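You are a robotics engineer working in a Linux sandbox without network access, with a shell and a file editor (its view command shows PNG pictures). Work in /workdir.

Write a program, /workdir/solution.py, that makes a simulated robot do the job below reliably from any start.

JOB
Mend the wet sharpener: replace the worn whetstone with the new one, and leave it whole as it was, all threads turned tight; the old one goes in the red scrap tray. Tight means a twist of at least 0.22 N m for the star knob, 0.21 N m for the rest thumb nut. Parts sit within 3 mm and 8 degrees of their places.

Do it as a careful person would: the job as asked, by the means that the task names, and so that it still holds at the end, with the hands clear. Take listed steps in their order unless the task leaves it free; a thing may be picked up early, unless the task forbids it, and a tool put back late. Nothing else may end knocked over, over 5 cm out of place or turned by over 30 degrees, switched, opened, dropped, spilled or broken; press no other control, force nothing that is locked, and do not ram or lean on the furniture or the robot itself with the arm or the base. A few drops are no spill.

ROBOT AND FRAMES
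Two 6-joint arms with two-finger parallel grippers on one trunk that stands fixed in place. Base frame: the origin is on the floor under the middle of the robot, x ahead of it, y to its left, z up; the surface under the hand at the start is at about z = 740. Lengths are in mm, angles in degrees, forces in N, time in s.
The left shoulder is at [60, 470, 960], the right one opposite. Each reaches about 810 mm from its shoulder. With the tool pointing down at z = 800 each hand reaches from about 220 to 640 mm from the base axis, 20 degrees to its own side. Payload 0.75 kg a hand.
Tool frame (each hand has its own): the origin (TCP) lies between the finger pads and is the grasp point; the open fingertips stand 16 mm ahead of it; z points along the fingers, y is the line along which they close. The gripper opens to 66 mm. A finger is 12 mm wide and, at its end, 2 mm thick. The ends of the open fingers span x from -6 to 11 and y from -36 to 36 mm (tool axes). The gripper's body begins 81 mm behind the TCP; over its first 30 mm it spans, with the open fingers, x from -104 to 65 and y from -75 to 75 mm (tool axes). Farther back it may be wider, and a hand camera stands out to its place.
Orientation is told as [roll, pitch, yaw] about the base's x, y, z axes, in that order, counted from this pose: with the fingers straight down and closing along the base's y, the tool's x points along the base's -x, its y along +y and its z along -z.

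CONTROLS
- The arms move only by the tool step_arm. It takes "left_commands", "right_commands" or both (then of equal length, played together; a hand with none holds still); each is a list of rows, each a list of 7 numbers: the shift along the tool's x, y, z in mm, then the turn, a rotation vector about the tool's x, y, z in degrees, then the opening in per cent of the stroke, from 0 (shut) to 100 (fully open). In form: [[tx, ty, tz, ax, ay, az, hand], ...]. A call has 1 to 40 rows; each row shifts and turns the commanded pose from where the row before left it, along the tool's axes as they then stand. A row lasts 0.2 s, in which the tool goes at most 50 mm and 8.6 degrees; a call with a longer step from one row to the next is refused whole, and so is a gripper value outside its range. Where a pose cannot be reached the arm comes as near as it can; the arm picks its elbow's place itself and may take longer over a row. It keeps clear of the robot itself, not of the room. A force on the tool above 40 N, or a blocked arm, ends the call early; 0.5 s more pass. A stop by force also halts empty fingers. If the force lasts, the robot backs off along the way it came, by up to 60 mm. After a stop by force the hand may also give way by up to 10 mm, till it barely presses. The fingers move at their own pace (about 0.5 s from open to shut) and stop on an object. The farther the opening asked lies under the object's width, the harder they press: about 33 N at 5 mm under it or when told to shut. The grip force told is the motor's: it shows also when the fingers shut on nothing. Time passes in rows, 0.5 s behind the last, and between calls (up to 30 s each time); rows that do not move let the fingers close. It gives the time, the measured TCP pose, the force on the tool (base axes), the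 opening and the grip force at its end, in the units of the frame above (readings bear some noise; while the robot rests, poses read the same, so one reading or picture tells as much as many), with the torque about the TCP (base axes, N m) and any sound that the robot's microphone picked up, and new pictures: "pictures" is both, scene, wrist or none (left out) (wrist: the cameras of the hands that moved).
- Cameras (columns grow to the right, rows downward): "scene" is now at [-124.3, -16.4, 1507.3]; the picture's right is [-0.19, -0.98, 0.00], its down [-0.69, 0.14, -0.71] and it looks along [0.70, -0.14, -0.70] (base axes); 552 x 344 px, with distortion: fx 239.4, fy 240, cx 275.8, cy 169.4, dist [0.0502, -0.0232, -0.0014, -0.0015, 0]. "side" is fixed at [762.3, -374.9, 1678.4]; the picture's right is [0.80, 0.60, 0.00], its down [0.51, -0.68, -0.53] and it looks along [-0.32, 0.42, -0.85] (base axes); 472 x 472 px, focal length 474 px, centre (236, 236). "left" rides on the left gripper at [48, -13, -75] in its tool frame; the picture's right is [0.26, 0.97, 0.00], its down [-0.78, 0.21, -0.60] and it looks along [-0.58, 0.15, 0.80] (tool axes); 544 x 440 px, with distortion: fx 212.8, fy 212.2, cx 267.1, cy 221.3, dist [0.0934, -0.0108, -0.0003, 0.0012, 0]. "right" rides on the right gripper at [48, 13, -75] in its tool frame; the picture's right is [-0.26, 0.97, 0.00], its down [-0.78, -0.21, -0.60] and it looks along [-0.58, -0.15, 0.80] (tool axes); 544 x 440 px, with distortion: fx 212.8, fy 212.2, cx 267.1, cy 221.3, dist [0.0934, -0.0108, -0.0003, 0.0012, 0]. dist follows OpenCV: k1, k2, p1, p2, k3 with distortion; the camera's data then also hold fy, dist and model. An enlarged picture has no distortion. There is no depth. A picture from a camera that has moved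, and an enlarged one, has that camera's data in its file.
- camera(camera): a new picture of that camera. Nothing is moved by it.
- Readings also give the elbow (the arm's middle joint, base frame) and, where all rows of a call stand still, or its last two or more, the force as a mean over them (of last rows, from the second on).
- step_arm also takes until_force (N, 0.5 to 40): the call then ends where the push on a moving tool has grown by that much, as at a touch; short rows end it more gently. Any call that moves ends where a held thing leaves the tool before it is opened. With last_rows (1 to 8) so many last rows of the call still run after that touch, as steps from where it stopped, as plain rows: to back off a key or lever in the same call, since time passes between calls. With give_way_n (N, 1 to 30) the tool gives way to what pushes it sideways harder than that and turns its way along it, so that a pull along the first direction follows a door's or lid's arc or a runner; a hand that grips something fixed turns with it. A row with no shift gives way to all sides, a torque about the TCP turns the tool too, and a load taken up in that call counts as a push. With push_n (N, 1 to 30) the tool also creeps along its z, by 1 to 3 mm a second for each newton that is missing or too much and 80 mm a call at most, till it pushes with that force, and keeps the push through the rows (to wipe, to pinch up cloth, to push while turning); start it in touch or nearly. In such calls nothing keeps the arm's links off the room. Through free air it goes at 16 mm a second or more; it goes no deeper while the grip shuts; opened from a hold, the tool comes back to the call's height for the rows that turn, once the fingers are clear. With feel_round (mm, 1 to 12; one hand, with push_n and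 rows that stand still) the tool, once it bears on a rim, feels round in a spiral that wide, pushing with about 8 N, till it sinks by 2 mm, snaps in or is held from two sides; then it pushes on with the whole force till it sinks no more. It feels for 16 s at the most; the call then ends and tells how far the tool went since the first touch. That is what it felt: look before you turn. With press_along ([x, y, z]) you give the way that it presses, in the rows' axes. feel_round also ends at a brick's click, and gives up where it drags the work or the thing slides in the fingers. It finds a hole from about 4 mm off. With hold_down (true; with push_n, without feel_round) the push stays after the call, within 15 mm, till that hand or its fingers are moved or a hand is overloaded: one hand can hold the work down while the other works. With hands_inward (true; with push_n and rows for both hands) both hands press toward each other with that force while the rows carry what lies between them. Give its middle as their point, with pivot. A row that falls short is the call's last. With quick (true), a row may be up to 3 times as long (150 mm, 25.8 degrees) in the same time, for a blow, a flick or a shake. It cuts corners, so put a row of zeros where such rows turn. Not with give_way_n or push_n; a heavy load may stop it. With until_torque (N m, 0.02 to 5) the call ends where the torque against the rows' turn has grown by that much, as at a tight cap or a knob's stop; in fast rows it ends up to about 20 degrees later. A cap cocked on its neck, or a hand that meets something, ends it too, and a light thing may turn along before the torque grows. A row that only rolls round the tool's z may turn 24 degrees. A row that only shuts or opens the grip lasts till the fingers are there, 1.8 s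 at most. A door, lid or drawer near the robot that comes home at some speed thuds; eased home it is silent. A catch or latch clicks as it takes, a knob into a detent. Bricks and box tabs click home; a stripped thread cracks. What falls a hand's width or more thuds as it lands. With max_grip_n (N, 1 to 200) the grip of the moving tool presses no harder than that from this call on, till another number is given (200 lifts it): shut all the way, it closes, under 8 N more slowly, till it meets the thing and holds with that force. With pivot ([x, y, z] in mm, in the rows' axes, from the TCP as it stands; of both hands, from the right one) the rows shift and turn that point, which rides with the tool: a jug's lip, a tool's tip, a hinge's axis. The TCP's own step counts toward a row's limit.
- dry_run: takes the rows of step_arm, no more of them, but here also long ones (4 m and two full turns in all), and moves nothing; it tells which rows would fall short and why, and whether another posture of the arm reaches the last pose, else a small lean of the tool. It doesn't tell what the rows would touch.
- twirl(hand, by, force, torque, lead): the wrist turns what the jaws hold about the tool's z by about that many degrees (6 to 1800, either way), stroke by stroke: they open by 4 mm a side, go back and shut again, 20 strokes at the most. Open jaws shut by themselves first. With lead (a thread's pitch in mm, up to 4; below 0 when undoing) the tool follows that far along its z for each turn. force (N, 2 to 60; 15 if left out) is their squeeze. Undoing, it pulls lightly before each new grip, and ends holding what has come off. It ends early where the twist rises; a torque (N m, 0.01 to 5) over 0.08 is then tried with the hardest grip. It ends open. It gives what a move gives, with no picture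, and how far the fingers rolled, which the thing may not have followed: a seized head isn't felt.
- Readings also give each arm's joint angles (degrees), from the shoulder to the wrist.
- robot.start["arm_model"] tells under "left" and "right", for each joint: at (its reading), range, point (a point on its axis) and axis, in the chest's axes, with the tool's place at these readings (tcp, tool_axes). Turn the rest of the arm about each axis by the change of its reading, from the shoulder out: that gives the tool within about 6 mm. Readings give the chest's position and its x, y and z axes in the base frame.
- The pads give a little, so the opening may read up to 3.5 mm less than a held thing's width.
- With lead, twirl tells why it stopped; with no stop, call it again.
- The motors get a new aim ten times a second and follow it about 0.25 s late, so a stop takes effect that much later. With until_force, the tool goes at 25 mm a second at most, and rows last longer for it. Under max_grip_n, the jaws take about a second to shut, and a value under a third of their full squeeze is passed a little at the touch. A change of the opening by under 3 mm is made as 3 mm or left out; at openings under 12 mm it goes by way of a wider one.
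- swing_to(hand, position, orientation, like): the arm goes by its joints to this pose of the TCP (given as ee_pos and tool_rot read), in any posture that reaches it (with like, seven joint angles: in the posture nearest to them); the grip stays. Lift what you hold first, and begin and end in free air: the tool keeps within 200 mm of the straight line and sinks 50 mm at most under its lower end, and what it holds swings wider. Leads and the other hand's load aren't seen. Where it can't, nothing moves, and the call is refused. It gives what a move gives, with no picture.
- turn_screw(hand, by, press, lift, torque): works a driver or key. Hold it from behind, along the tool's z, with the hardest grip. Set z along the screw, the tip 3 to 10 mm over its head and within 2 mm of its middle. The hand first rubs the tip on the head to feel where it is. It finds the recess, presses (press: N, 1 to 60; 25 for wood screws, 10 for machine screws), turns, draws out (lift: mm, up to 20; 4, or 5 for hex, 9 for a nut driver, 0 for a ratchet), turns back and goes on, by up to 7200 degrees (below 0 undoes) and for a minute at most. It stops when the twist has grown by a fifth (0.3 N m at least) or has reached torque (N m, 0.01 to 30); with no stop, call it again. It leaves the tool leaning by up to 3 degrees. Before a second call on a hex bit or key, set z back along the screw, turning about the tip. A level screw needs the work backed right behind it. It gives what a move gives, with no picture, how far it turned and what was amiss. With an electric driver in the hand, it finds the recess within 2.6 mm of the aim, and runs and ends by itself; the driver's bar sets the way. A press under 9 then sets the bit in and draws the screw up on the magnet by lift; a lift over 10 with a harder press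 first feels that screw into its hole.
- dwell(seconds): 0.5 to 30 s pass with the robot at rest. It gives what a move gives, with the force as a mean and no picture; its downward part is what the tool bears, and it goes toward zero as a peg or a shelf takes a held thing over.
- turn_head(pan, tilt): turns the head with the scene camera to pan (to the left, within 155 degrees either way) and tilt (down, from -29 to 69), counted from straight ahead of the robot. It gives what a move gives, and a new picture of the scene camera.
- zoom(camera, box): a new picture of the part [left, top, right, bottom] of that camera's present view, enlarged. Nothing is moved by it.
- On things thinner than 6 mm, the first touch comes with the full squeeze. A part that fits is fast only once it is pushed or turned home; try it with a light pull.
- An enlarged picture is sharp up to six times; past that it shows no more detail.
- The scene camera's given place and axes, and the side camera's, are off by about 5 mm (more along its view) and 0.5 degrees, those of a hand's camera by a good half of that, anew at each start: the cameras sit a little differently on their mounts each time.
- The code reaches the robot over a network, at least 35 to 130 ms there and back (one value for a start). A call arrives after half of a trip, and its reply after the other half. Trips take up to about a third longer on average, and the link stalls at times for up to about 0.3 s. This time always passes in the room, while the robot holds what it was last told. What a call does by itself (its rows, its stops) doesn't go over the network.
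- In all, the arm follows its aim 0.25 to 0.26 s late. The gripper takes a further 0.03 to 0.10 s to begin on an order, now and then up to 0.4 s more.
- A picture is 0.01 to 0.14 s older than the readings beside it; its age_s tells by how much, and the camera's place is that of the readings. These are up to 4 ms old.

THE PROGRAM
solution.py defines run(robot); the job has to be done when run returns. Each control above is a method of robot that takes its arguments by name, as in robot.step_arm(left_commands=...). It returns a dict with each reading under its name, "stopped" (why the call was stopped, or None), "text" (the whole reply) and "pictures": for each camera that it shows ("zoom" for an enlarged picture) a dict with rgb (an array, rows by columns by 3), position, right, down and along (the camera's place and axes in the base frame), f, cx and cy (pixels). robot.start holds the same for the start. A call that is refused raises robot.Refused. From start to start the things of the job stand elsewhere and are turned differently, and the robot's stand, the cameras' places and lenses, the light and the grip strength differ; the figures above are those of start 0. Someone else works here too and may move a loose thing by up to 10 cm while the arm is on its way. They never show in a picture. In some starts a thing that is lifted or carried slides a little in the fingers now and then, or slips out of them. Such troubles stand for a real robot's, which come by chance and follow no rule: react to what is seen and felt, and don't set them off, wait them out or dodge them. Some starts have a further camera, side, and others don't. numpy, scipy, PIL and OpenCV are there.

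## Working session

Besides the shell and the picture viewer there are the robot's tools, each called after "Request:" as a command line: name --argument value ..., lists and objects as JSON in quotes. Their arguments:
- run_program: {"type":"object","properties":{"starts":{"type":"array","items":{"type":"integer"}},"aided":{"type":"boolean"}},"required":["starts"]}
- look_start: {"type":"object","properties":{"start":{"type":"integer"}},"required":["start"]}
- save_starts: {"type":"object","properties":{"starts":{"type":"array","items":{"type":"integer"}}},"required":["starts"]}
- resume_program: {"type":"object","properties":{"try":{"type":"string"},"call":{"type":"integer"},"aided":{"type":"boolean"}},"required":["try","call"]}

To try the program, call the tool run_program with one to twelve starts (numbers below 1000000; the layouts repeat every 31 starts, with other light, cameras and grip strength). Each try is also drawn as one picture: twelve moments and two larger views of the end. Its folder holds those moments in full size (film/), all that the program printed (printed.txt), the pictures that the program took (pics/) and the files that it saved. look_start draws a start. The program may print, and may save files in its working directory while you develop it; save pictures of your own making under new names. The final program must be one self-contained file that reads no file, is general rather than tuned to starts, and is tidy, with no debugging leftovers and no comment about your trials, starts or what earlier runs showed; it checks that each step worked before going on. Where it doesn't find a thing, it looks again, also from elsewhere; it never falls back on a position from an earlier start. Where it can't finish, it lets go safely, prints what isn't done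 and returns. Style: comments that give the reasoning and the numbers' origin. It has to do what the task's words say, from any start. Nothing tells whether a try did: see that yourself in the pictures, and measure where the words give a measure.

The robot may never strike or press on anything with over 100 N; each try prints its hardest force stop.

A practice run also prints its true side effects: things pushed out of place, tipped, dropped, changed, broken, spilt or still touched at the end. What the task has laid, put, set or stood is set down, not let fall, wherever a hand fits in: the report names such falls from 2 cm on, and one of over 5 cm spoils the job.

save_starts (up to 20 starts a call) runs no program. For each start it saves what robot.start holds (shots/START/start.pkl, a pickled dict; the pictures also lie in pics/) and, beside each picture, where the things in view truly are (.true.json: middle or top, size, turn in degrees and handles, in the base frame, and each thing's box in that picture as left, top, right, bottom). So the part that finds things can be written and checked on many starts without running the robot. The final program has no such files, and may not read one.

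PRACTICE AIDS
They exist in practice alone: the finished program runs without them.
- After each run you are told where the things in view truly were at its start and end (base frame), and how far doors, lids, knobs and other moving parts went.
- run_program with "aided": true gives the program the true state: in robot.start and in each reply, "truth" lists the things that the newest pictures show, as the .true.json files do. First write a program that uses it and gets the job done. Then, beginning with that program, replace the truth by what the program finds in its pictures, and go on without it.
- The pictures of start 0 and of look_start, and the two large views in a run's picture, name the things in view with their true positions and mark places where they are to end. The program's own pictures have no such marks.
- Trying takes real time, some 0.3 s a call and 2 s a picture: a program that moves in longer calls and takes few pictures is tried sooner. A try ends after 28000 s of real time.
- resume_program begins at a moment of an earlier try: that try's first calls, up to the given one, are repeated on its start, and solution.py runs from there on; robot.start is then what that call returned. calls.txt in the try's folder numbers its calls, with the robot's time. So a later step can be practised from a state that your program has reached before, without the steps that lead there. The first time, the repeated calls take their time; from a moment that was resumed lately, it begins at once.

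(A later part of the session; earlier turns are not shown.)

```bash
cd /workdir && cat dev/hooks.py dev/drop.py && cat t/common.py && ls runs/ | tail -15 && grep -il "out of reach" runs/032*/calls.txt runs/032*/dbg.txt 2>/dev/null
```

```text
# ================= DEBUG HOOKS
import pickle as _pk, time as _time, traceback as _tb, io as _io
np.set_printoptions(precision=2, suppress=True, linewidth=220)
RESUME=None; UNTIL=None; VERB=0
class D: calls=0; log=[]; truth=[]; origin=None; job=None; pic=None; t=0; last=None; fits=[]
_dbg=open('dbg.txt','w'); _print=print
def say(*a): _print(f'{D.calls:4d}',*[np.round(x,2) if isinstance(x,(np.ndarray,float)) else x for x in a],flush=True,file=_dbg)
def print(*a): _print(D.calls,*a,flush=True); say('!!!',*a)
class Spy:
    def __init__(s,robot): s._r=robot; s.start=robot.start; s.Refused=robot.Refused
    def __getattr__(s,name):
        def call(**kw):
            r=getattr(s._r,name)(**kw); D.calls+=1; D.t=r.get('time_s',D.t); D.last=r
            if r.get('pictures'):
                D.truth=r.get('truth') or []; D.pic=list(r['pictures'].values())[0]
            if r['stopped']: say('STOPPED',r['stopped'])
            odd=[l for l in r['text'].split('\n') if l and 'joints allow' not in l and not l.startswith(('left_','right_','chest','head','time_s','truth','stops so far','stopped'))]
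            if odd and name=='step_arm' and not r.get('pictures'): say('TEXT',' | '.join(odd)[:300])
            return r
        return call
NAMES={'drip feeder':'drip feeder','left thumb nut':'rest thumb nut','right thumb nut':'rest thumb nut','tool rest':'tool rest','star knob':'star knob','stone flange':'stone flange','worn stone':'worn whetstone','new stone':'new whetstone','scrap tray':'red scrap tray'}
def vs_truth(part,pose):
    if D.origin is None: return ''
    c=apply(pose,(-22 if 'feeder' in part.name else 0,0,part.height/2))
    T=[t for t in D.truth if t['name']==NAMES[part.name] and 'centre' in t]
    if not T: return 'no truth'
    t=min(T,key=lambda t:length(t['centre']-D.origin-c))
    e=c-(t['centre']-D.origin)
    return f"err {e.round(1)} yaw {heading(pose[:,0]):.1f}/{t['yaw']+90} tilt {tilt(pose):.1f}/{t['tilt']}"+(' BAD' if length(e)>4 else '')
def wrap(cls,name):
    def deco(f):
        old=getattr(cls,name); setattr(cls,name,lambda *a,**k:f(old,*a,**k))
    return deco
_match=match
def match(*a,**k):
    m=_match(*a,**k); D.fits.append(m); return m
def keep(kind,view,hand=None):
    b=D.job.bench; pic=dict(D.pic); buf=_io.BytesIO()
    pic['rgb']=cv2.imencode('.png',pic['rgb'])[1]
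    D.log.append(dict(call=D.calls,kind=kind,pic=pic,pose=view.pose.copy(),truth=D.truth,origin=D.origin,parts={p.name:(p.pose,p.untouched) for p in b.parts},
        **(dict(tool=hand.tool,gap=hand.drive.gap,held=hand.held and hand.held.name,inhand=hand.inhand,side=hand.drive.side,q=hand.drive.q) if hand else {})))
@wrap(Hand,'look')
def _(old,h):
    was=h.camera(h.errors); knew=h.knows_fingers; v=old(h); m=D.fits[-1]
    if not knew: say('  fingers',D.fits[-2].share,D.fits[-2].count,h.errors[6:12])
    say('  look',h.drive.side[0],float(m.share),m.count,'innov',offset(m.move,np.eye(4),apply(h.tool,h.point)),'at',apply(h.tool,h.point).round(0)); keep('look',v,h); return v
@wrap(Hand,'see_held')
def _(old,h,v):
    was=h.inhand; g=h.gripped
    try: old(h,v)
    finally:
        m=D.fits[-1]; say('  held',h.held.name,float(m.share),m.count,offset(h.inhand,was),'SLID' if h.gripped is not g else '',vs_truth(h.held,h.tool@h.inhand)); D.log[-1]['inhand2']=h.inhand
@wrap(Bench,'overview')
def _(old,b,*a):
    v=old(b,*a); keep('zoom',v); return v
_accept=Bench.accept
def _acc(part,pose,found,*a):
    was=part.pose; ok=_accept(part,pose,found,*a)
    say('  seen' if ok else '  UNSEEN',part.name,float(found.share),found.count,pose[:3,3],vs_truth(part,pose)); D.log[-1].setdefault('seen',[]).append((part.name,pose,ok)); return ok
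Bench.accept=staticmethod(_acc)
@wrap(Hand,'settle')
def _(old,h,goal,tol):
    n=D.calls; first=h.miss(goal)
    try: old(h,goal,tol)
    finally:
        if D.calls>n and (VERB or tol!=1.0 or D.calls>n+3): say('  settle',D.calls-n,'tol',tol,first[:3],'->',h.miss(goal))
@wrap(Hand,'slide')
def _(old,h,line,a,b,step):
    out=[]; ok=True; zs=spaced(a,b,step); z=a
    for z0,z in zip(zs,zs[1:]):
        ok=old(h,line,z0,z,99); e=h.miss(up(line,z)); out.append(f'{z:.0f}:({e[0]:.1f},{e[1]:.1f},{e[2]:.1f})')
        if not ok: break
    say('  slide',ok,*out,'rot',h.miss(up(line,z))[3:],'F',h.drive.reply[h.drive.side+'_wrist_force']); return ok
@wrap(Hand,'travel')
def _(old,h,goal):
    old(h,goal); say('  travel',goal[:3,3].round(0),'tilt',round(tilt(goal)),'yaw',round(heading(-goal[:,0])),'miss',h.miss(goal),'bias',h.drive.bias,'play',h.drive.extra_play)
@wrap(Hand,'take')
def _(old,h,part,g):
    old(h,part,g); say('  took',part.name,h.drive.gap,h.drive.reply[h.drive.side+'_grasp_force'],h.inhand[:3,3])
@wrap(Drive,'roll')
def _(old,d,angle,step=24,**k):
    r=old(d,angle,step,**k)
    if abs(angle)<10 or r: say('   roll',angle,'q5',d.q[5],'twist',float(d.twist),'gap',d.gap)
    return r
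@wrap(Drive,'follow')
def _(old,d,path,free=True,**k):
    q0=d.q; old(d,path,free,**k); D.moves.append((D.calls,d.side,q0,path[-1],d.q,free,d.weight,d.load_point,d.bias.copy(),d.extra_play.copy(),d.arm.joints(d.command),len(path)))
D.moves=[]
def snapshot(job):
    b=job.bench
    return dict(calls=D.calls,origin=D.origin,start=D.start,hand=job.hands.index(job.hand) if job.hand else None,bench={k:getattr(b,k) for k in('robot_base','head_base')},
      scene=b.scene and {k:v for k,v in b.scene.__dict__.items() if k!='lab'},parts=[(p.pose,p.untouched) for p in b.parts],
      hands=[({k:v for k,v in h.__dict__.items() if k not in('drive','bench','arm','held')},{k:v for k,v in h.drive.__dict__.items() if k not in('robot','arm','reply')}) for h in job.hands])
def restore(job,s):
    b=job.bench; b.__dict__.update(s['bench']); b.scene=View.__new__(View); b.scene.__dict__.update(s['scene'])
    for p,(pose,u) in zip(b.parts,s['parts']): p.pose,p.untouched=pose,u
    for h,(a,d) in zip(job.hands,s['hands']): h.__dict__.update(a); h.drive.__dict__.update(d)
    job.hand=None if s['hand'] is None else job.hands[s['hand']]; D.calls=s['calls']; D.origin=s['origin']
class Halt(Exception): pass
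@wrap(Job,'steps')
def _(old,job):
    D.job=job; steps=list(old(job)); D.index={s[0]:i for i,s in enumerate(steps)}
    if RESUME: restore(job,D.saved); steps=steps[D.saved['step']:]
    return steps
@wrap(Job,'persist')
def _(old,job,words,*a):
    i=D.index.get(words)
    if i is not None:
        _pk.dump({**snapshot(job),'step':i},open(f'ck{i}.pkl','wb'))
        if UNTIL is not None and i>=UNTIL: raise Halt
    say('=====',i,words,'t',D.t,'wall',round(_time.time()-D.t0),'cpu',round(_time.process_time())); return old(job,words,*a)
_run=run
def run(robot):
    D.t0=_time.time(); spy=Spy(robot)
    if RESUME: D.saved=_pk.load(open('/workdir/runs/'+RESUME,'rb')); spy.start=D.saved['start']
    D.start={k:v for k,v in spy.start.items() if k!='truth'}; D.start['pictures']={k:{**p,'rgb':p['rgb'][:8,:8]} for k,p in spy.start['pictures'].items()}
    for t in ([] if RESUME else robot.start.get('truth') or []):
        if t['name']=='wet sharpener': D.origin=np.array([t['centre'][0]-25,t['centre'][1],752.])
    try: (globals().get('EXPERIMENT') or _run)(spy)
    except Halt: pass
    except Exception: print(_tb.format_exc())
    print('END t',D.t,'wall',round(_time.time()-D.t0),'cpu',round(_time.process_time())); _pk.dump(D.log,open('log.pkl','wb')); _pk.dump(D.moves,open('moves.pkl','wb'))

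# forced drops, to practise the recovery
D.todo=None
@wrap(Job,'approach')
def _(old,job,part,places):
    h=job.hand; b=job.bench
    if D.todo is None:
        D.rng=np.random.default_rng(int(abs(np.sum(D.start['left_ee_pos'])+np.sum(D.start['right_ee_pos']))*10)+SEED)
        D.todo={n for n,p in DROPS.items() if D.rng.random()<p}; say('DROPS',D.todo)
    if part.name not in D.todo: return old(job,part,places)
    D.todo.discard(part.name); r=D.rng; rel=job.reliefs(part); s=h.arm.sign
    for _ in range(3000):
        spot=np.array([r.uniform(-90,20),s*r.uniform(60,330),0]); pitch=r.choice(PITCHES.get(part.name,[0]))
        ground=b.relief(part,30).under(spot[None])[0]
        if ground>DECK+20: continue
        tool=down(spot+(0,0,ground+r.uniform(*HEIGHTS.get(part.name,(40,110)))),r.uniform(-180,180),pitch)
        pts=apply(tool@h.inhand,part.points)
        if h.strain(tool,part,0,rel)<12 and rel[1].clearance(pts)>15: break
    h.travel(tool); h.drive.set_jaws(66); say('DROPPED',part.name,tool[:3,3],pitch); h.drive.bear(0); h.drive.robot.dwell(seconds=1)
    raise Trouble('forced drop')
@wrap(Job,'plan')
def _(old,job,part,places):
    t=_time.process_time(); c=old(job,part,places)
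    if toppled(part.pose) or c is None or _time.process_time()-t>3: say('  plan',part.name,'cpu',round(_time.process_time()-t),'lie',part.pose[2,:3],c and (c[0].drive.side,(part.pose@c[1])[:3,2],c[1][:3,2]))
    return c
@wrap(Bench,'candidates')
def _(old,b,view,part,centre,span,*a):
    t=_time.process_time(); f=old(b,view,part,centre,span,*a); seen=[]
    for pose,m in f:
        if len(seen)<3 and not any(abs(pose[2,2]-p[2,2])<.3 and length((pose-p)[:3,3])<6 for p,_ in seen): seen.append((pose,m))
    if part.name not in('scrap tray','new stone') or part.pose is None or span[0]<100: say('  cands',part.name,'cpu',round(_time.process_time()-t),[(round(merit(s)),round(float(s[1].share),2),s[0][:3,3].round().tolist(),round(np.degrees(np.arccos(np.clip(s[0][2,2],-1,1))))) for s in seen],'TRUE',[((np.array(t['centre'])-D.origin).round().tolist(),t['tilt']) for t in D.truth if t['name']==NAMES[part.name] and 'centre' in t])
    return f
import sys,pickle,json,time,glob,os
sys.dont_write_bytecode=True
exec(''.join(open(f).read() for f in sorted(glob.glob('/workdir/'+os.environ.get('SRC','src')+'/[1-8]_*.py'))))
from PIL import Image,ImageDraw
np.set_printoptions(precision=2,suppress=True,linewidth=200)
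def draw(rgb,view,bodies,others=(),zoom=2,col=(255,0,255),im=None):
    if im is None: im=cv2.resize(rgb,None,fx=zoom,fy=zoom,interpolation=cv2.INTER_CUBIC)
    o=Outline(view,bodies,list(others),spacing=3)
    for u,t in zip(o.pixels,o.tones):
        q=np.round((u+.5)*zoom-.5).astype(int); im[max(q[1],0):q[1]+max(1,int(zoom)//2+1),max(q[0],0):q[0]+max(1,int(zoom)//2+1)]=col if t.any() else (0,255,255)
    return im
def sheet(ims,cols,out='/workdir/v/a.png',labels=None):
    w=max(i.shape[1] for i in ims);h=max(i.shape[0] for i in ims); W=Image.new('RGB',(w*cols,h*((len(ims)+cols-1)//cols)))
    for k,i in enumerate(ims):
        i=Image.fromarray(i)
        if labels: ImageDraw.Draw(i).text((4,4),str(labels[k]),fill=(255,255,0))
        W.paste(i,(k%cols*w,k//cols*h))
    W.save(out)
def start(n):
    s=pickle.load(open(f'/workdir/shots/{n}/start.pkl','rb')); T=json.load(open(f'/workdir/shots/{n}/pics/000_side.true.json'))['things']
    c=[t for t in T if t['name']=='stone flange'][0]['centre']; return s,np.array([c[0],c[1],752.])
class Fake:
    Refused=KeyError
    def __init__(s,start): s.start=start
def load(run):
    L=pickle.load(open(f'/workdir/runs/{run}/log.pkl','rb'))
    if run=='030_start37': L=[e for e in L if e['call']<787]
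    for e in L: e['pic']['rgb']=cv2.imdecode(e['pic']['rgb'],1)
    return L
def scene_of(e):
    """bench, view and riders as they were at a log entry"""
    b=Bench(None)
    for p in b.parts: p.pose,p.untouched=e['parts'][p.name]
    v=View(e['pic']); v.pose=e['pose']; P={p.name:p for p in b.parts}; riders=[]
    if 'tool' in e:
        riders=[fingers(e['gap']).moved(e['tool'])]
        if e['held']: riders.append(Body(P[e['held']].shapes,e['tool']@e.get('inhand2',e['inhand'])))
    return b,v,P,riders
def job_at(run,step):
    s=pickle.load(open(f'/workdir/runs/{run}/ck{step}.pkl','rb')); job=Job(Fake(s['start'])); b=job.bench
    b.__dict__.update(s['bench']); b.scene=View.__new__(View); b.scene.__dict__.update(s['scene'])
    for p,(pose,u) in zip(b.parts,s['parts']): p.pose,p.untouched=pose,u
    for h,(a,d) in zip(job.hands,s['hands']): h.__dict__.update(a); h.drive.__dict__.update(d)
    job.hand=None if s['hand'] is None else job.hands[s['hand']]; return job
031_start62
031_start63
031_start64
032_start65
032_start66
032_start67
032_start68
032_start69
032_start70
032_start71
032_start72
032_start73
032_start74
032_start75
032_start76
runs/032_start70/dbg.txt
runs/032_start74/dbg.txt
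```

```bash
cd /workdir && cat t/cand.py && cat /tmp/k.py && cat t/attitude.py && cat t/loc.py && cat t/crops.py
```

```text
# cand.py RUN part span call... : candidates round the true place on logged looks
exec(open('/workdir/t/inhand.py').read().split("if __name__")[0])
def cand(run,name,span,calls,L=None,show=False):
    L=L or {e['call']:e for e in load(run)}; ims=[]
    for c in calls:
        e=L[c]; b,v,Q,riders=scene_of(e); p=Q[name]; tc,t=truth(e,p,p.pose)
        if tc is None: print(c,'no truth'); continue
        t0=time.time(); fits=b.candidates(v,p,tc+(4,-3,0),2*[span],riders)
        print(run,c,'true',tc.round(0),t['yaw'],t['tilt'],'eye',v.eye.round(),'cpu %.1f'%(time.time()-t0))
        seen=[]
        for pose,f in fits:
            a=np.degrees(np.arccos(np.clip(pose[2,2],-1,1))); err=apply(pose,centre(p))-tc
            if any(abs(a-x)<20 and length(err-y)<4 for x,y in seen): continue
            seen.append((a,err)); print(f'      merit {merit((pose,f)):.0f} share {f.share:.2f} n {f.count} tilt {a:.0f} err {err.round(1)}')
            if len(seen)>2: break
        if show and fits: p.pose=fits[0][0]; ims.append(draw(e['pic']['rgb'],v,[p],b.cover(p,riders),zoom=1.5))
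    if ims: sheet(ims,2,labels=calls)
if __name__=='__main__': cand(sys.argv[1],sys.argv[2],float(sys.argv[3]),list(map(int,sys.argv[4:])),show=True)
exec(open('/workdir/t/inhand.py').read().split("if __name__")[0])
ims=[];lab=[]
tone=eval(sys.argv[1])
for run,calls in [('68',(495,497)),('69',(376,378,380,400)),('70',(374,433)),('72',(425,427,439)),('76',(385,387)),('73',(367,370))]:
    L={e['call']:e for e in load('032_start'+run)}
    for c in calls:
        e=L[c]; b,v,Q,riders=scene_of(e); p=Q['star knob']; tc,t=truth(e,p,p.pose); t0=time.time()
        for s in p.shapes: s.tone=tone
        turns=[at(yaw=y)@p.lying(turn(-a*EY)@at(yaw=s)[:3,:3]) for a in (0,22,45,68,90,135,180) for y in (range(0,360,20) if a%180 else [0]) for s in (0,24,48)]
        G=likely_poses(v,p.shapes,tc,(8,8),turns,lambda T,pl:tc[2]-apply(T,p.middle)[2])
        fits=sorted([fit(v,Body(p.shapes,g),b.cover(p,riders),[np.eye(4)],variances(6,6,3,8,8,8),(9,5,3)) for g in G],key=merit,reverse=True)
        if not fits: continue
        pose,f=fits[0]; p.pose=pose; a=np.degrees(np.arccos(pose[2,2]))
        print(run,c,t['tilt'],'->',round(a),f'share {f.share:.2f} n {f.count}',(apply(pose,p.middle)-tc).round(1),'spin',round(heading(pose[2,:2])%72),'cpu %.1f'%(time.time()-t0),[(round(np.degrees(np.arccos(q[2,2]))),round(merit((q,g)))) for q,g in fits])
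        z=300/(90/v.pixel_size(tc)); im=draw(e['pic']['rgb'],v,[p],b.cover(p,riders),zoom=z); u=(v.project(tc)*z).round().astype(int); ims.append(np.ascontiguousarray(np.pad(im,((150,150),(150,150),(0,0)))[max(u[1],0):u[1]+300,max(u[0],0):u[0]+300])); lab.append(f"{run} {c} {t['tilt']} {a:.0f}")
sheet(ims,5,labels=lab)
# attitude.py FILTER STRIDE: does candidates() keep upright parts upright?
exec(open('/workdir/t/loc.py').read().split("\nif __name__")[0])
R=defaultdict(list); rng=np.random.default_rng(0); k=0
for run in RUNS[::int(sys.argv[2])]:
  for _,e,name in cases([run],sys.argv[1]):
    if e['held'] or 'tray' in name: continue
    b,v,Q,riders=scene_of(e); p=Q[name]; c,t=truth(e,p,p.pose)
    if c is None or t['tilt']>3 or length(c-apply(p.pose,centre(p)))>12 or e['tool'][2,3]-c[2]<18: continue
    if p.guided(p.pose) and rng.random()<.7: continue
    if 'new' in name and c[2]<30 and c[2]>15: b.fixtures.append(Body([BATTENS],at(*c[:2])))
    kind=name.replace('left ','').replace('right ','')+(' seat' if p.guided(p.pose) else ' stand')
    t0=time.time(); fits=b.candidates(v,p,c+(*rng.normal(0,4,2),0),2*[20],riders); dt=time.time()-t0
    right=[f for f in fits if length(apply(f[0],centre(p))-c)<4 and f[0][2,2]>.99]; wrong=[f for f in fits if length(apply(f[0],centre(p))-c)>=4 or f[0][2,2]<=.99]
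    a=merit(right[0]) if right else 0; w=merit(wrong[0]) if wrong else 0
    R[kind].append((a,w,dt))
    if a<1.15*w: print('  ',run,e['call'],kind,f'right {a:.0f} wrong {w:.0f} tilt {np.degrees(np.arccos(np.clip(wrong[0][0][2,2],-1,1))):.0f}',(apply(wrong[0][0],centre(p))-c).round(1),'d',round(length(v.eye-c)),flush=True)
for k,r in R.items():
    r=np.array(r); print(k,len(r),'lost',(r[:,0]<r[:,1]).sum(),'median ratio %.2f'%np.median(r[:,1]/np.maximum(r[:,0],1)),'cpu %.1f'%r[:,2].mean(),flush=True)
# offline locate / see_held against truth on logged looks.  loc.py [name filter] runs...
exec(open('/workdir/t/inhand.py').read().split("if __name__")[0])
from collections import defaultdict
def cases(runs,filt):
    for run in runs:
        for e in load(run):
            if e['kind']!='look' or not e['truth']: continue
            for name in dict.fromkeys(s[0] for s in e.get('seen',[])):
                if filt in name: yield run,e,name
def evaluate(runs,filt,verbose=True,cache={}):
    key=(tuple(runs),filt)
    if key not in cache: cache[key]=list(cases(runs,filt))
    R=defaultdict(list); rng=np.random.default_rng(1)
    for run,e,name in cache[key]:
        b,v,Q,riders=scene_of(e); p=Q[name]
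        if e['held']: continue
        c,t=truth(e,p,p.pose)
        if c is None or t['tilt']>3: continue
        d=c-apply(p.pose,centre(p))
        if length(d)>12: continue
        p.pose=upright(at(*(d+rng.normal(0,1,3)))@p.pose)
        if p.period==72: p.pose=at(*p.pose[:3,3],t['yaw']+90-90+rng.normal(0,5))
        kind=name.replace('left ','').replace('right ','')+(' seat' if p.guided(p.pose) else ' stand')
        got=[]; old=Bench.accept
        def acc(part,pose,found,*a): got.append(found); return old(part,pose,found,*a)
        b.accept=acc; ok=b.locate(v,p,riders); err=apply(p.pose,centre(p))-c
        R[kind].append((*(err@e['tool'][:3,:3]),ok,got[-1].share,tilt(p.pose)))
        if verbose and (not ok or length(err)>2.3): print('   ',run,e['call'],name,ok,[(round(g.share,2),int(g.count)) for g in got],err.round(1))
    for k,r in sorted(R.items()):
        r=np.array(r,float); g=r[r[:,3]>0]
        print(f"{k:20s} n {len(r):3d} fail {len(r)-len(g)} mean {g[:,:3].mean(0)} sd {g[:,:3].std(0)} max {np.abs(g[:,:3]).max(0).round(1)} share min {r[:,4].min():.2f} med {np.median(r[:,4]):.2f} tilt {g[:,5].max():.1f}")
RUNS=[os.path.basename(r) for r in sorted(glob.glob('/workdir/runs/02[789]_*')+glob.glob('/workdir/runs/0[3-9]?_*'))]
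if __name__=='__main__': evaluate(sys.argv[2:] or RUNS,sys.argv[1])
# crops.py part size RUN call... : crops round the true place
exec(open('/workdir/t/inhand.py').read().split("if __name__")[0])
ims=[];lab=[]; name=sys.argv[1]
for it in sys.argv[3:]:
    if 'start' in it: L={e['call']:e for e in load(it)}; run=it; continue
    e=L[int(it)]; b,v,Q,riders=scene_of(e); p=Q[name]; tc,t=truth(e,p,p.pose)
    u=v.project(tc).round().astype(int); r=int(float(sys.argv[2])/v.pixel_size(tc)); im=np.pad(e['pic']['rgb'],((r,r),(r,r),(0,0)))[max(u[1],0):u[1]+2*r,max(u[0],0):u[0]+2*r]
    if not im.size: print(it,'outside'); continue
    ims.append(cv2.resize(im,(300,300),interpolation=cv2.INTER_CUBIC)); lab.append(f"{run[-2:]} {it} tilt {t['tilt']} d {length(v.eye-tc):.0f}")
sheet(ims,5,labels=lab)
```

```bash
cd /workdir && grep -i -B3 -A3 "out of reach" runs/032_start70/dbg.txt | cut -c1-400 | head -60; grep -i -B3 -A3 "out of reach" runs/032_start74/dbg.txt | cut -c1-400 | head -50; cat t/inhand.py | head -30; grep -h "TEXT" runs/03[12]*/dbg.txt | cut -c6-90 | sed 's/[0-9.]\+/N/g' | sort | uniq -c | sort -rn | head -20
```

```text
 393   look r 0.88 452 innov [-0.59 -0.2   0.07 -0.07 -0.01 -0.09] at [ 81. -87. 263.]
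 393   cands star knob cpu 6 [(20, 0.75, [211.0, -10.0, 107.0], 179), (16, 0.83, [221.0, 17.0, 99.0], 91), (15, 0.66, [218.0, -3.0, 118.0], 179)] TRUE [([-72.0, -234.0, 17.0], 90)]
 394   travel [-205. -488.  290.] tilt 1 yaw -2 miss [-0.06 -1.55  1.49 -0.09 -0.43  0.16] bias [ 0.13 -0.05  0.08  0.25 -0.2   0.22] play [ 0.04  0.03 -0.02 -0.11 -0.04  0.09]
 395 TEXT left hand out of reach, approached as far as the arm can: row 35 (row 35: joint 2 at its end (1 is at the shoulder); short by 14.0 mm and 4.0 degrees)
 397 TEXT left hand out of reach, approached as far as the arm can: row 1 (row 1: joint 2 at its end (1 is at the shoulder); short by 5.0 mm and 6.0 degrees)
 398 TEXT left hand out of reach, approached as far as the arm can: row 15 (row 15: the arm is stretched; short by 3.0 mm and 2.0 degrees)
 399 TEXT left hand out of reach, approached as far as the arm can: row 1 (row 1: the arm is stretched; short by 13.0 mm and 3.0 degrees)
 399   travel [250. -10. 108.] tilt 40 yaw 0 miss [  45.18  -55.63 -209.37  -40.18  -51.96   11.3 ] bias [-1.5  -1.5   0.33 -1.5  -1.5   1.5 ] play [ 0.08  0.05  0.06 -0.07 -0.01 -0.08]
 400   look l 0.0 0 innov [0. 0. 0. 0. 0. 0.] at [196.  46. 313.]
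 400   cands star knob cpu 0 [] TRUE [([-72.0, -234.0, 17.0], 90)]
 401 TEXT left hand out of reach, approached as far as the arm can: row 11 (row 11: joint 2 at its end (1 is at the shoulder); short by 4.0 mm and 6.0 degrees)
 402 TEXT left hand out of reach, approached as far as the arm can: row 3 (row 3: joint 2 at its end (1 is at the shoulder); short by 15.0 mm and 8.0 degrees)
 403 TEXT left hand out of reach, approached as far as the arm can: row 2 (row 2: joint 2 at its end (1 is at the shoulder); short by 12.0 mm and 1.0 degrees)
 403   travel [252.  11. 108.] tilt 40 yaw 0 miss [  97.03  -12.47 -251.63  -40.98  -17.74   17.28] bias [-1.5  -1.5   0.33 -1.5  -1.5   1.5 ] play [ 0.07  0.05  0.06 -0.07 -0.01 -0.08]
 404   look l 0.0 0 innov [0. 0. 0. 0. 0. 0.] at [146.  24. 352.]
 404   cands star knob cpu 0 [] TRUE [([-72.0, -234.0, 17.0], 90)]
 405 TEXT left hand out of reach, approached as far as the arm can: row 2 (row 2: joint 2 at its end (1 is at the shoulder); short by 3.0 mm and 3.0 degrees)
 406 TEXT left hand out of reach, approached as far as the arm can: row 3 (row 3: joint 2 at its end (1 is at the shoulder); short by 4.0 mm and 5.0 degrees)
 406   travel [  7.  16. 173.] tilt 30 yaw -60 miss [-116.65  -10.63 -206.41   65.54   29.25   27.21] bias [-1.5   1.5  -1.5   1.5   0.23 -1.5 ] play [ 0.07  0.05  0.06 -0.07 -0.01 -0.08]
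 407   look l 0.0 0 innov [0. 0. 0. 0. 0. 0.] at [125.  27. 377.]
 407   cands star knob cpu 0 [] TRUE [([-72.0, -234.0, 17.0], 90)]
 408 STOPPED stopped in row 40 (left hand): the arm was blocked; the commanded pose is now the measured one
 408 !!! Trying to take off the star knob: stopped in row 40 (left hand): the arm was blocked; the commanded pose is now the measured one.
 410 TEXT left hand out of reach, approached as far as the arm can: row 1 (row 1: joint 2, 3 at its end (1 is at the shoulder); short by 10.0 mm and 5.0 degrees)
 411 TEXT left hand out of reach, approached as far as the arm can: row 1 (row 1: joint 2, 3 at its end (1 is at the shoulder); short by 34.0 mm and 2.0 degrees)
 411   travel [ 66.  79. 255.] tilt 40 yaw -60 miss [ 71.82 -77.64  39.99  -9.97 -86.74 -33.38] bias [-1.5  1.5 -1.5  1.5  1.5  1.5] play [ 0.08  0.05  0.06 -0.07 -0.01 -0.08]
 412   look l 0.93 519 innov [-0.27  0.15 -1.44  0.1  -0.26  0.02] at [ -4. 152. 206.]
 412   cands star knob cpu 4 [(16, 0.7, [41.0, 25.0, 125.0], 178), (16, 0.67, [14.0, 90.0, 100.0], 59), (14, 0.63, [52.0, 26.0, 125.0], 179)] TRUE [([-72.0, -234.0, 17.0], 90)]
 413 TEXT left hand out of reach, approached as far as the arm can: row 1 (row 1: joint 2, 3 at its end (1 is at the shoulder); short by 6.0 mm and 5.0 degrees)
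 413   travel [ 25.  51. 169.] tilt 30 yaw -60 miss [  30.68 -103.39  -48.2    -4.67  -79.26  -38.87] bias [-1.5  1.5 -1.5  1.5  1.5  1.5] play [ 0.08  0.05  0.06 -0.07 -0.01 -0.08]
 414   look l 0.92 468 innov [-0.3  -0.32 -0.35 -0.03 -0.14  0.04] at [ -4. 152. 206.]
 414   cands star knob cpu 1 [(17, 0.73, [35.0, 28.0, 119.0], 91), (16, 0.7, [52.0, 26.0, 125.0], 179), (14, 0.6, [39.0, 46.0, 111.0], 56)] TRUE [([-72.0, -234.0, 17.0], 90)]
 414   seen star knob 0.73 24 [ 35.    28.31 119.01] err [116.4 267.  101.8] yaw -8.1/62.0 tilt 88.9/90 BAD
 414   plan star knob cpu 0 lie [1. 0. 0.] None
 414   plan star knob cpu 0 lie [1. 0. 0.] ('right', array([ 0.57,  0.29, -0.77]), array([-0.77,  0.  ,  0.64]))
 415 TEXT left hand out of reach, approached as far as the arm can: row 1 (row 1: joint 2, 3 at its end (1 is at the shoulder); short by 5.0 mm and 5.0 degrees)
 415   travel [-204.  590.  288.] tilt 0 yaw 1 miss [-202.68  438.     70.44   35.27  -40.11    3.03] bias [ 1.5  1.5 -1.5  1.5  1.5  1.5] play [ 0.08  0.05  0.06 -0.07 -0.01 -0.08]
 417   travel [ 39.  31. 162.] tilt 40 yaw 27 miss [-2.47  0.4  -0.64 -0.18  0.13  0.07] bias [ 0.1  -0.02 -0.1   0.46 -0.06 -0.44] play [ 0.01  0.02 -0.02 -0.11 -0.02  0.1 ]
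 418   look r 0.98 700 innov [ 0.54 -0.39 -0.22 -0.09  0.1  -0.04] at [ 46.  31. 151.]
--
 420   look r 0.91 662 innov [-0.12  0.28 -0.06  0.03 -0.01  0.03] at [  2. -38. 252.]
 420   cands star knob cpu 7 [(16, 0.8, [165.0, -22.0, 122.0], 56), (14, 0.55, [-9.0, -18.0, 139.0], 177), (14, 0.71, [148.0, -15.0, 115.0], 3)] TRUE [([-72.0, -234.0, 17.0], 90)]
 421   travel [-205. -488.  290.] tilt 1 yaw -2 miss [-0.44  0.1   0.83 -0.11 -0.28  0.29] bias [ 0.12  0.1  -0.08  0.34  0.08 -0.11] play [ 0.01  0.02 -0.02 -0.09 -0.05  0.11]
 422 TEXT left hand out of reach, approached as far as the arm can: row 1 (row 1: the arm is stretched; short by 45.0 mm and 5.0 degrees)
 423 TEXT left hand out of reach, approached as far as the arm can: row 1 (row 1: the arm is stretched; short by 19.0 mm and 8.0 degrees)
 424   travel [198. -18.  58.] tilt 40 yaw 0 miss [ 164.88 -152.12 -157.95  -72.5  -127.93   39.53] bias [-1.5 -1.5 -1.5 -1.5  1.5  1.5] play [ 0.08  0.06  0.06 -0.07 -0.01 -0.08]
 425   look l 0.92 701 innov [ 0.71 -0.53  0.21  0.02 -0.08  0.07] at [ 27. 138. 202.]
 425   cands star knob cpu 0 [(12, 0.76, [132.0, 3.0, 120.0], 55), (7, 0.57, [135.0, 4.0, 121.0], 91), (7, 0.61, [146.0, -6.0, 114.0], 57)] TRUE [([-72.0, -234.0, 17.0], 90)]
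--
 425   plan star knob cpu 0 lie [ 0.82 -0.03  0.57] ('right', array([ 0.55,  0.14, -0.82]), array([-1.,  0., -0.]))
 426 STOPPED stopped in row 22 (left hand): the arm was blocked; the commanded pose is now the measured one
 426 !!! Trying to take off the star knob: stopped in row 22 (left hand): the arm was blocked; the commanded pose is now the measured one.
 428 TEXT left hand out of reach, approached as far as the arm can: row 1 (row 1: joint 3, 5 at its end (1 is at the shoulder); short by 9.0 mm and 3.0 degrees)
 429 TEXT left hand out of reach, approached as far as the arm can: row 1 (row 1: joint 3, 5 at its end (1 is at the shoulder); short by 36.0 mm and 6.0 degrees)
 429   travel [ 86. 100. 255.] tilt 40 yaw -60 miss [  20.52 -514.52 -170.98  -16.25  -25.64  -60.46] bias [-1.5   1.06 -1.5  -1.5   1.5   1.5 ] play [ 0.08  0.06  0.06 -0.07 -0.01 -0.08]
 430   look l 1.0 12 innov [ 0.14 -0.04  0.08  0.02 -0.05 -0.06] at [ 64. 612. 420.]
 430   cands star knob cpu 0 [] TRUE [([-72.0, -234.0, 17.0], 90)]
--
 499   look r 0.88 274 innov [ 0.28  0.13 -0.26  0.07 -0.01  0.08] at [ 49. -35. 262.]
 499   cands star knob cpu 6 [(25, 0.82, [159.0, 8.0, 136.0], 177), (23, 0.77, [134.0, 6.0, 120.0], 54), (16, 0.68, [202.0, 62.0, 66.0], 90)] TRUE [([-72.0, -234.0, 17.0], 90)]
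 238   settle 2 tol 0.9 [-3.68  0.32 -4.69] -> [ 0.66 -0.41 -0.08 -0.02 -0.17 -0.08]
 240   took right thumb nut 27.6 33.1 [-1.31  0.    6.61]
 242   slide True 4:(-0.5,0.2,-0.2) 7:(-0.3,0.5,0.9) rot [ 0.07 -0.01 -0.03] F [1.9, 0.0, -3.9]
 244 TEXT right hand out of reach, approached as far as the arm can: row 2 (row 2: the arm would meet the robot's body; short by 10.0 mm and 0.0 degrees)
 244   travel [-101. -210.   50.] tilt 50 yaw 150 miss [ -1.26   1.5  -49.72   0.19  -0.32  -0.23] bias [-0.31 -1.5   0.35  1.5   1.5  -1.5 ] play [ 0.12  0.03  0.04 -0.11 -0.06  0.16]
 245   look r 0.91 115 innov [-0.99  0.21  1.04  0.33 -0.08  0.25] at [ -93. -213.  131.]
 245   held right thumb nut 0.67 62 [ 0.04 -0.4   0.11  0.07  0.26 -0.48]  err [-0.6  0.4 -0.4] yaw 77.4/-28.0 tilt 89.5/90
 245   seen scrap tray 0.99 90 [  70.32 -275.83    0.39] err [ 0.3 -0.8  0.4] yaw -0.1/0.0 tilt 0.3/0
 246 TEXT right hand out of reach, approached as far as the arm can: row 20 (row 20: the arm would meet the robot's body; short by 6.0 mm and 0.0 degrees)
 249   settle 4 tol 1.5 [  -4.28    0.9  -112.56] -> [ -3.19 -10.69 -76.2   -0.68  -0.14  -2.54]
 249 !!! Trying to take off the right thumb nut: something holds the hand back.
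 251   travel [  29. -319.   49.] tilt 40 yaw 89 miss [  2.44   6.48 -65.24   2.21  -2.88   0.63] bias [ 0.85 -1.5  -1.5  -1.5   1.5   1.5 ] play [ 0.15  0.03  0.06 -0.1  -0.06  0.16]
# true place of held parts in the (believed) tool frame against the pose believed at the grip
exec(open('/workdir/t/common.py').read())
NAMES={'drip feeder':'drip feeder','left thumb nut':'rest thumb nut','right thumb nut':'rest thumb nut','tool rest':'tool rest','star knob':'star knob','stone flange':'stone flange','worn stone':'worn whetstone','new stone':'new whetstone','scrap tray':'red scrap tray'}
P={p.name:p for p in Bench(None).parts}
def centre(part): return np.array([-22 if 'feeder' in part.name else 0,0,part.height/2])
def truth(e,part,pose):
    T=[t for t in e['truth'] if t['name']==NAMES[part.name] and 'centre' in t]
    if not T: return None,None
    c=apply(pose,centre(part)); t=min(T,key=lambda t:length(t['centre']-e['origin']-c)); return t['centre']-e['origin'],t
if __name__=='__main__':
  for run in sys.argv[1:]:
    first=None; out=[]
    for e in load(run):
        if not e.get('held'): first=None; continue
        p=P[e['held']]
        new=first is None
        if new: first=e['inhand']
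        c,t=truth(e,p,e['tool']@e['inhand'])
        if c is None: continue
        true=apply(inverse(e['tool']),c); d=true-apply(first,centre(p)); f=apply(e.get('inhand2',e['inhand']),centre(p))-true
        if new: out.append(f"{e['call']} {p.name[:12]:12s} true-grip {d.round(1)} tilt {t['tilt']} fit-true {f.round(1)}")
    print(run); print('  '+'\n  '.join(out))
      6 TEXT left hand out of reach, approached as far as the arm can: row N (row N: joint N,
      6 TEXT left hand out of reach, approached as far as the arm can: row N (row N: joint N 
      5 TEXT heard: thud
      3 TEXT left hand out of reach, approached as far as the arm can: row N (row N: the arm 
      3 TEXT left hand out of reach, approached as far as the arm can: row N (row N: joint 
      1 TEXT right hand out of reach, approached as far as the arm can: row N (row N: the arm
      1 TEXT right hand out of reach, approached as far as the arm can: row N (row N: the a
      1 TEXT left hand out of reach, approached as far as the arm can: row N (row N: the ar
```

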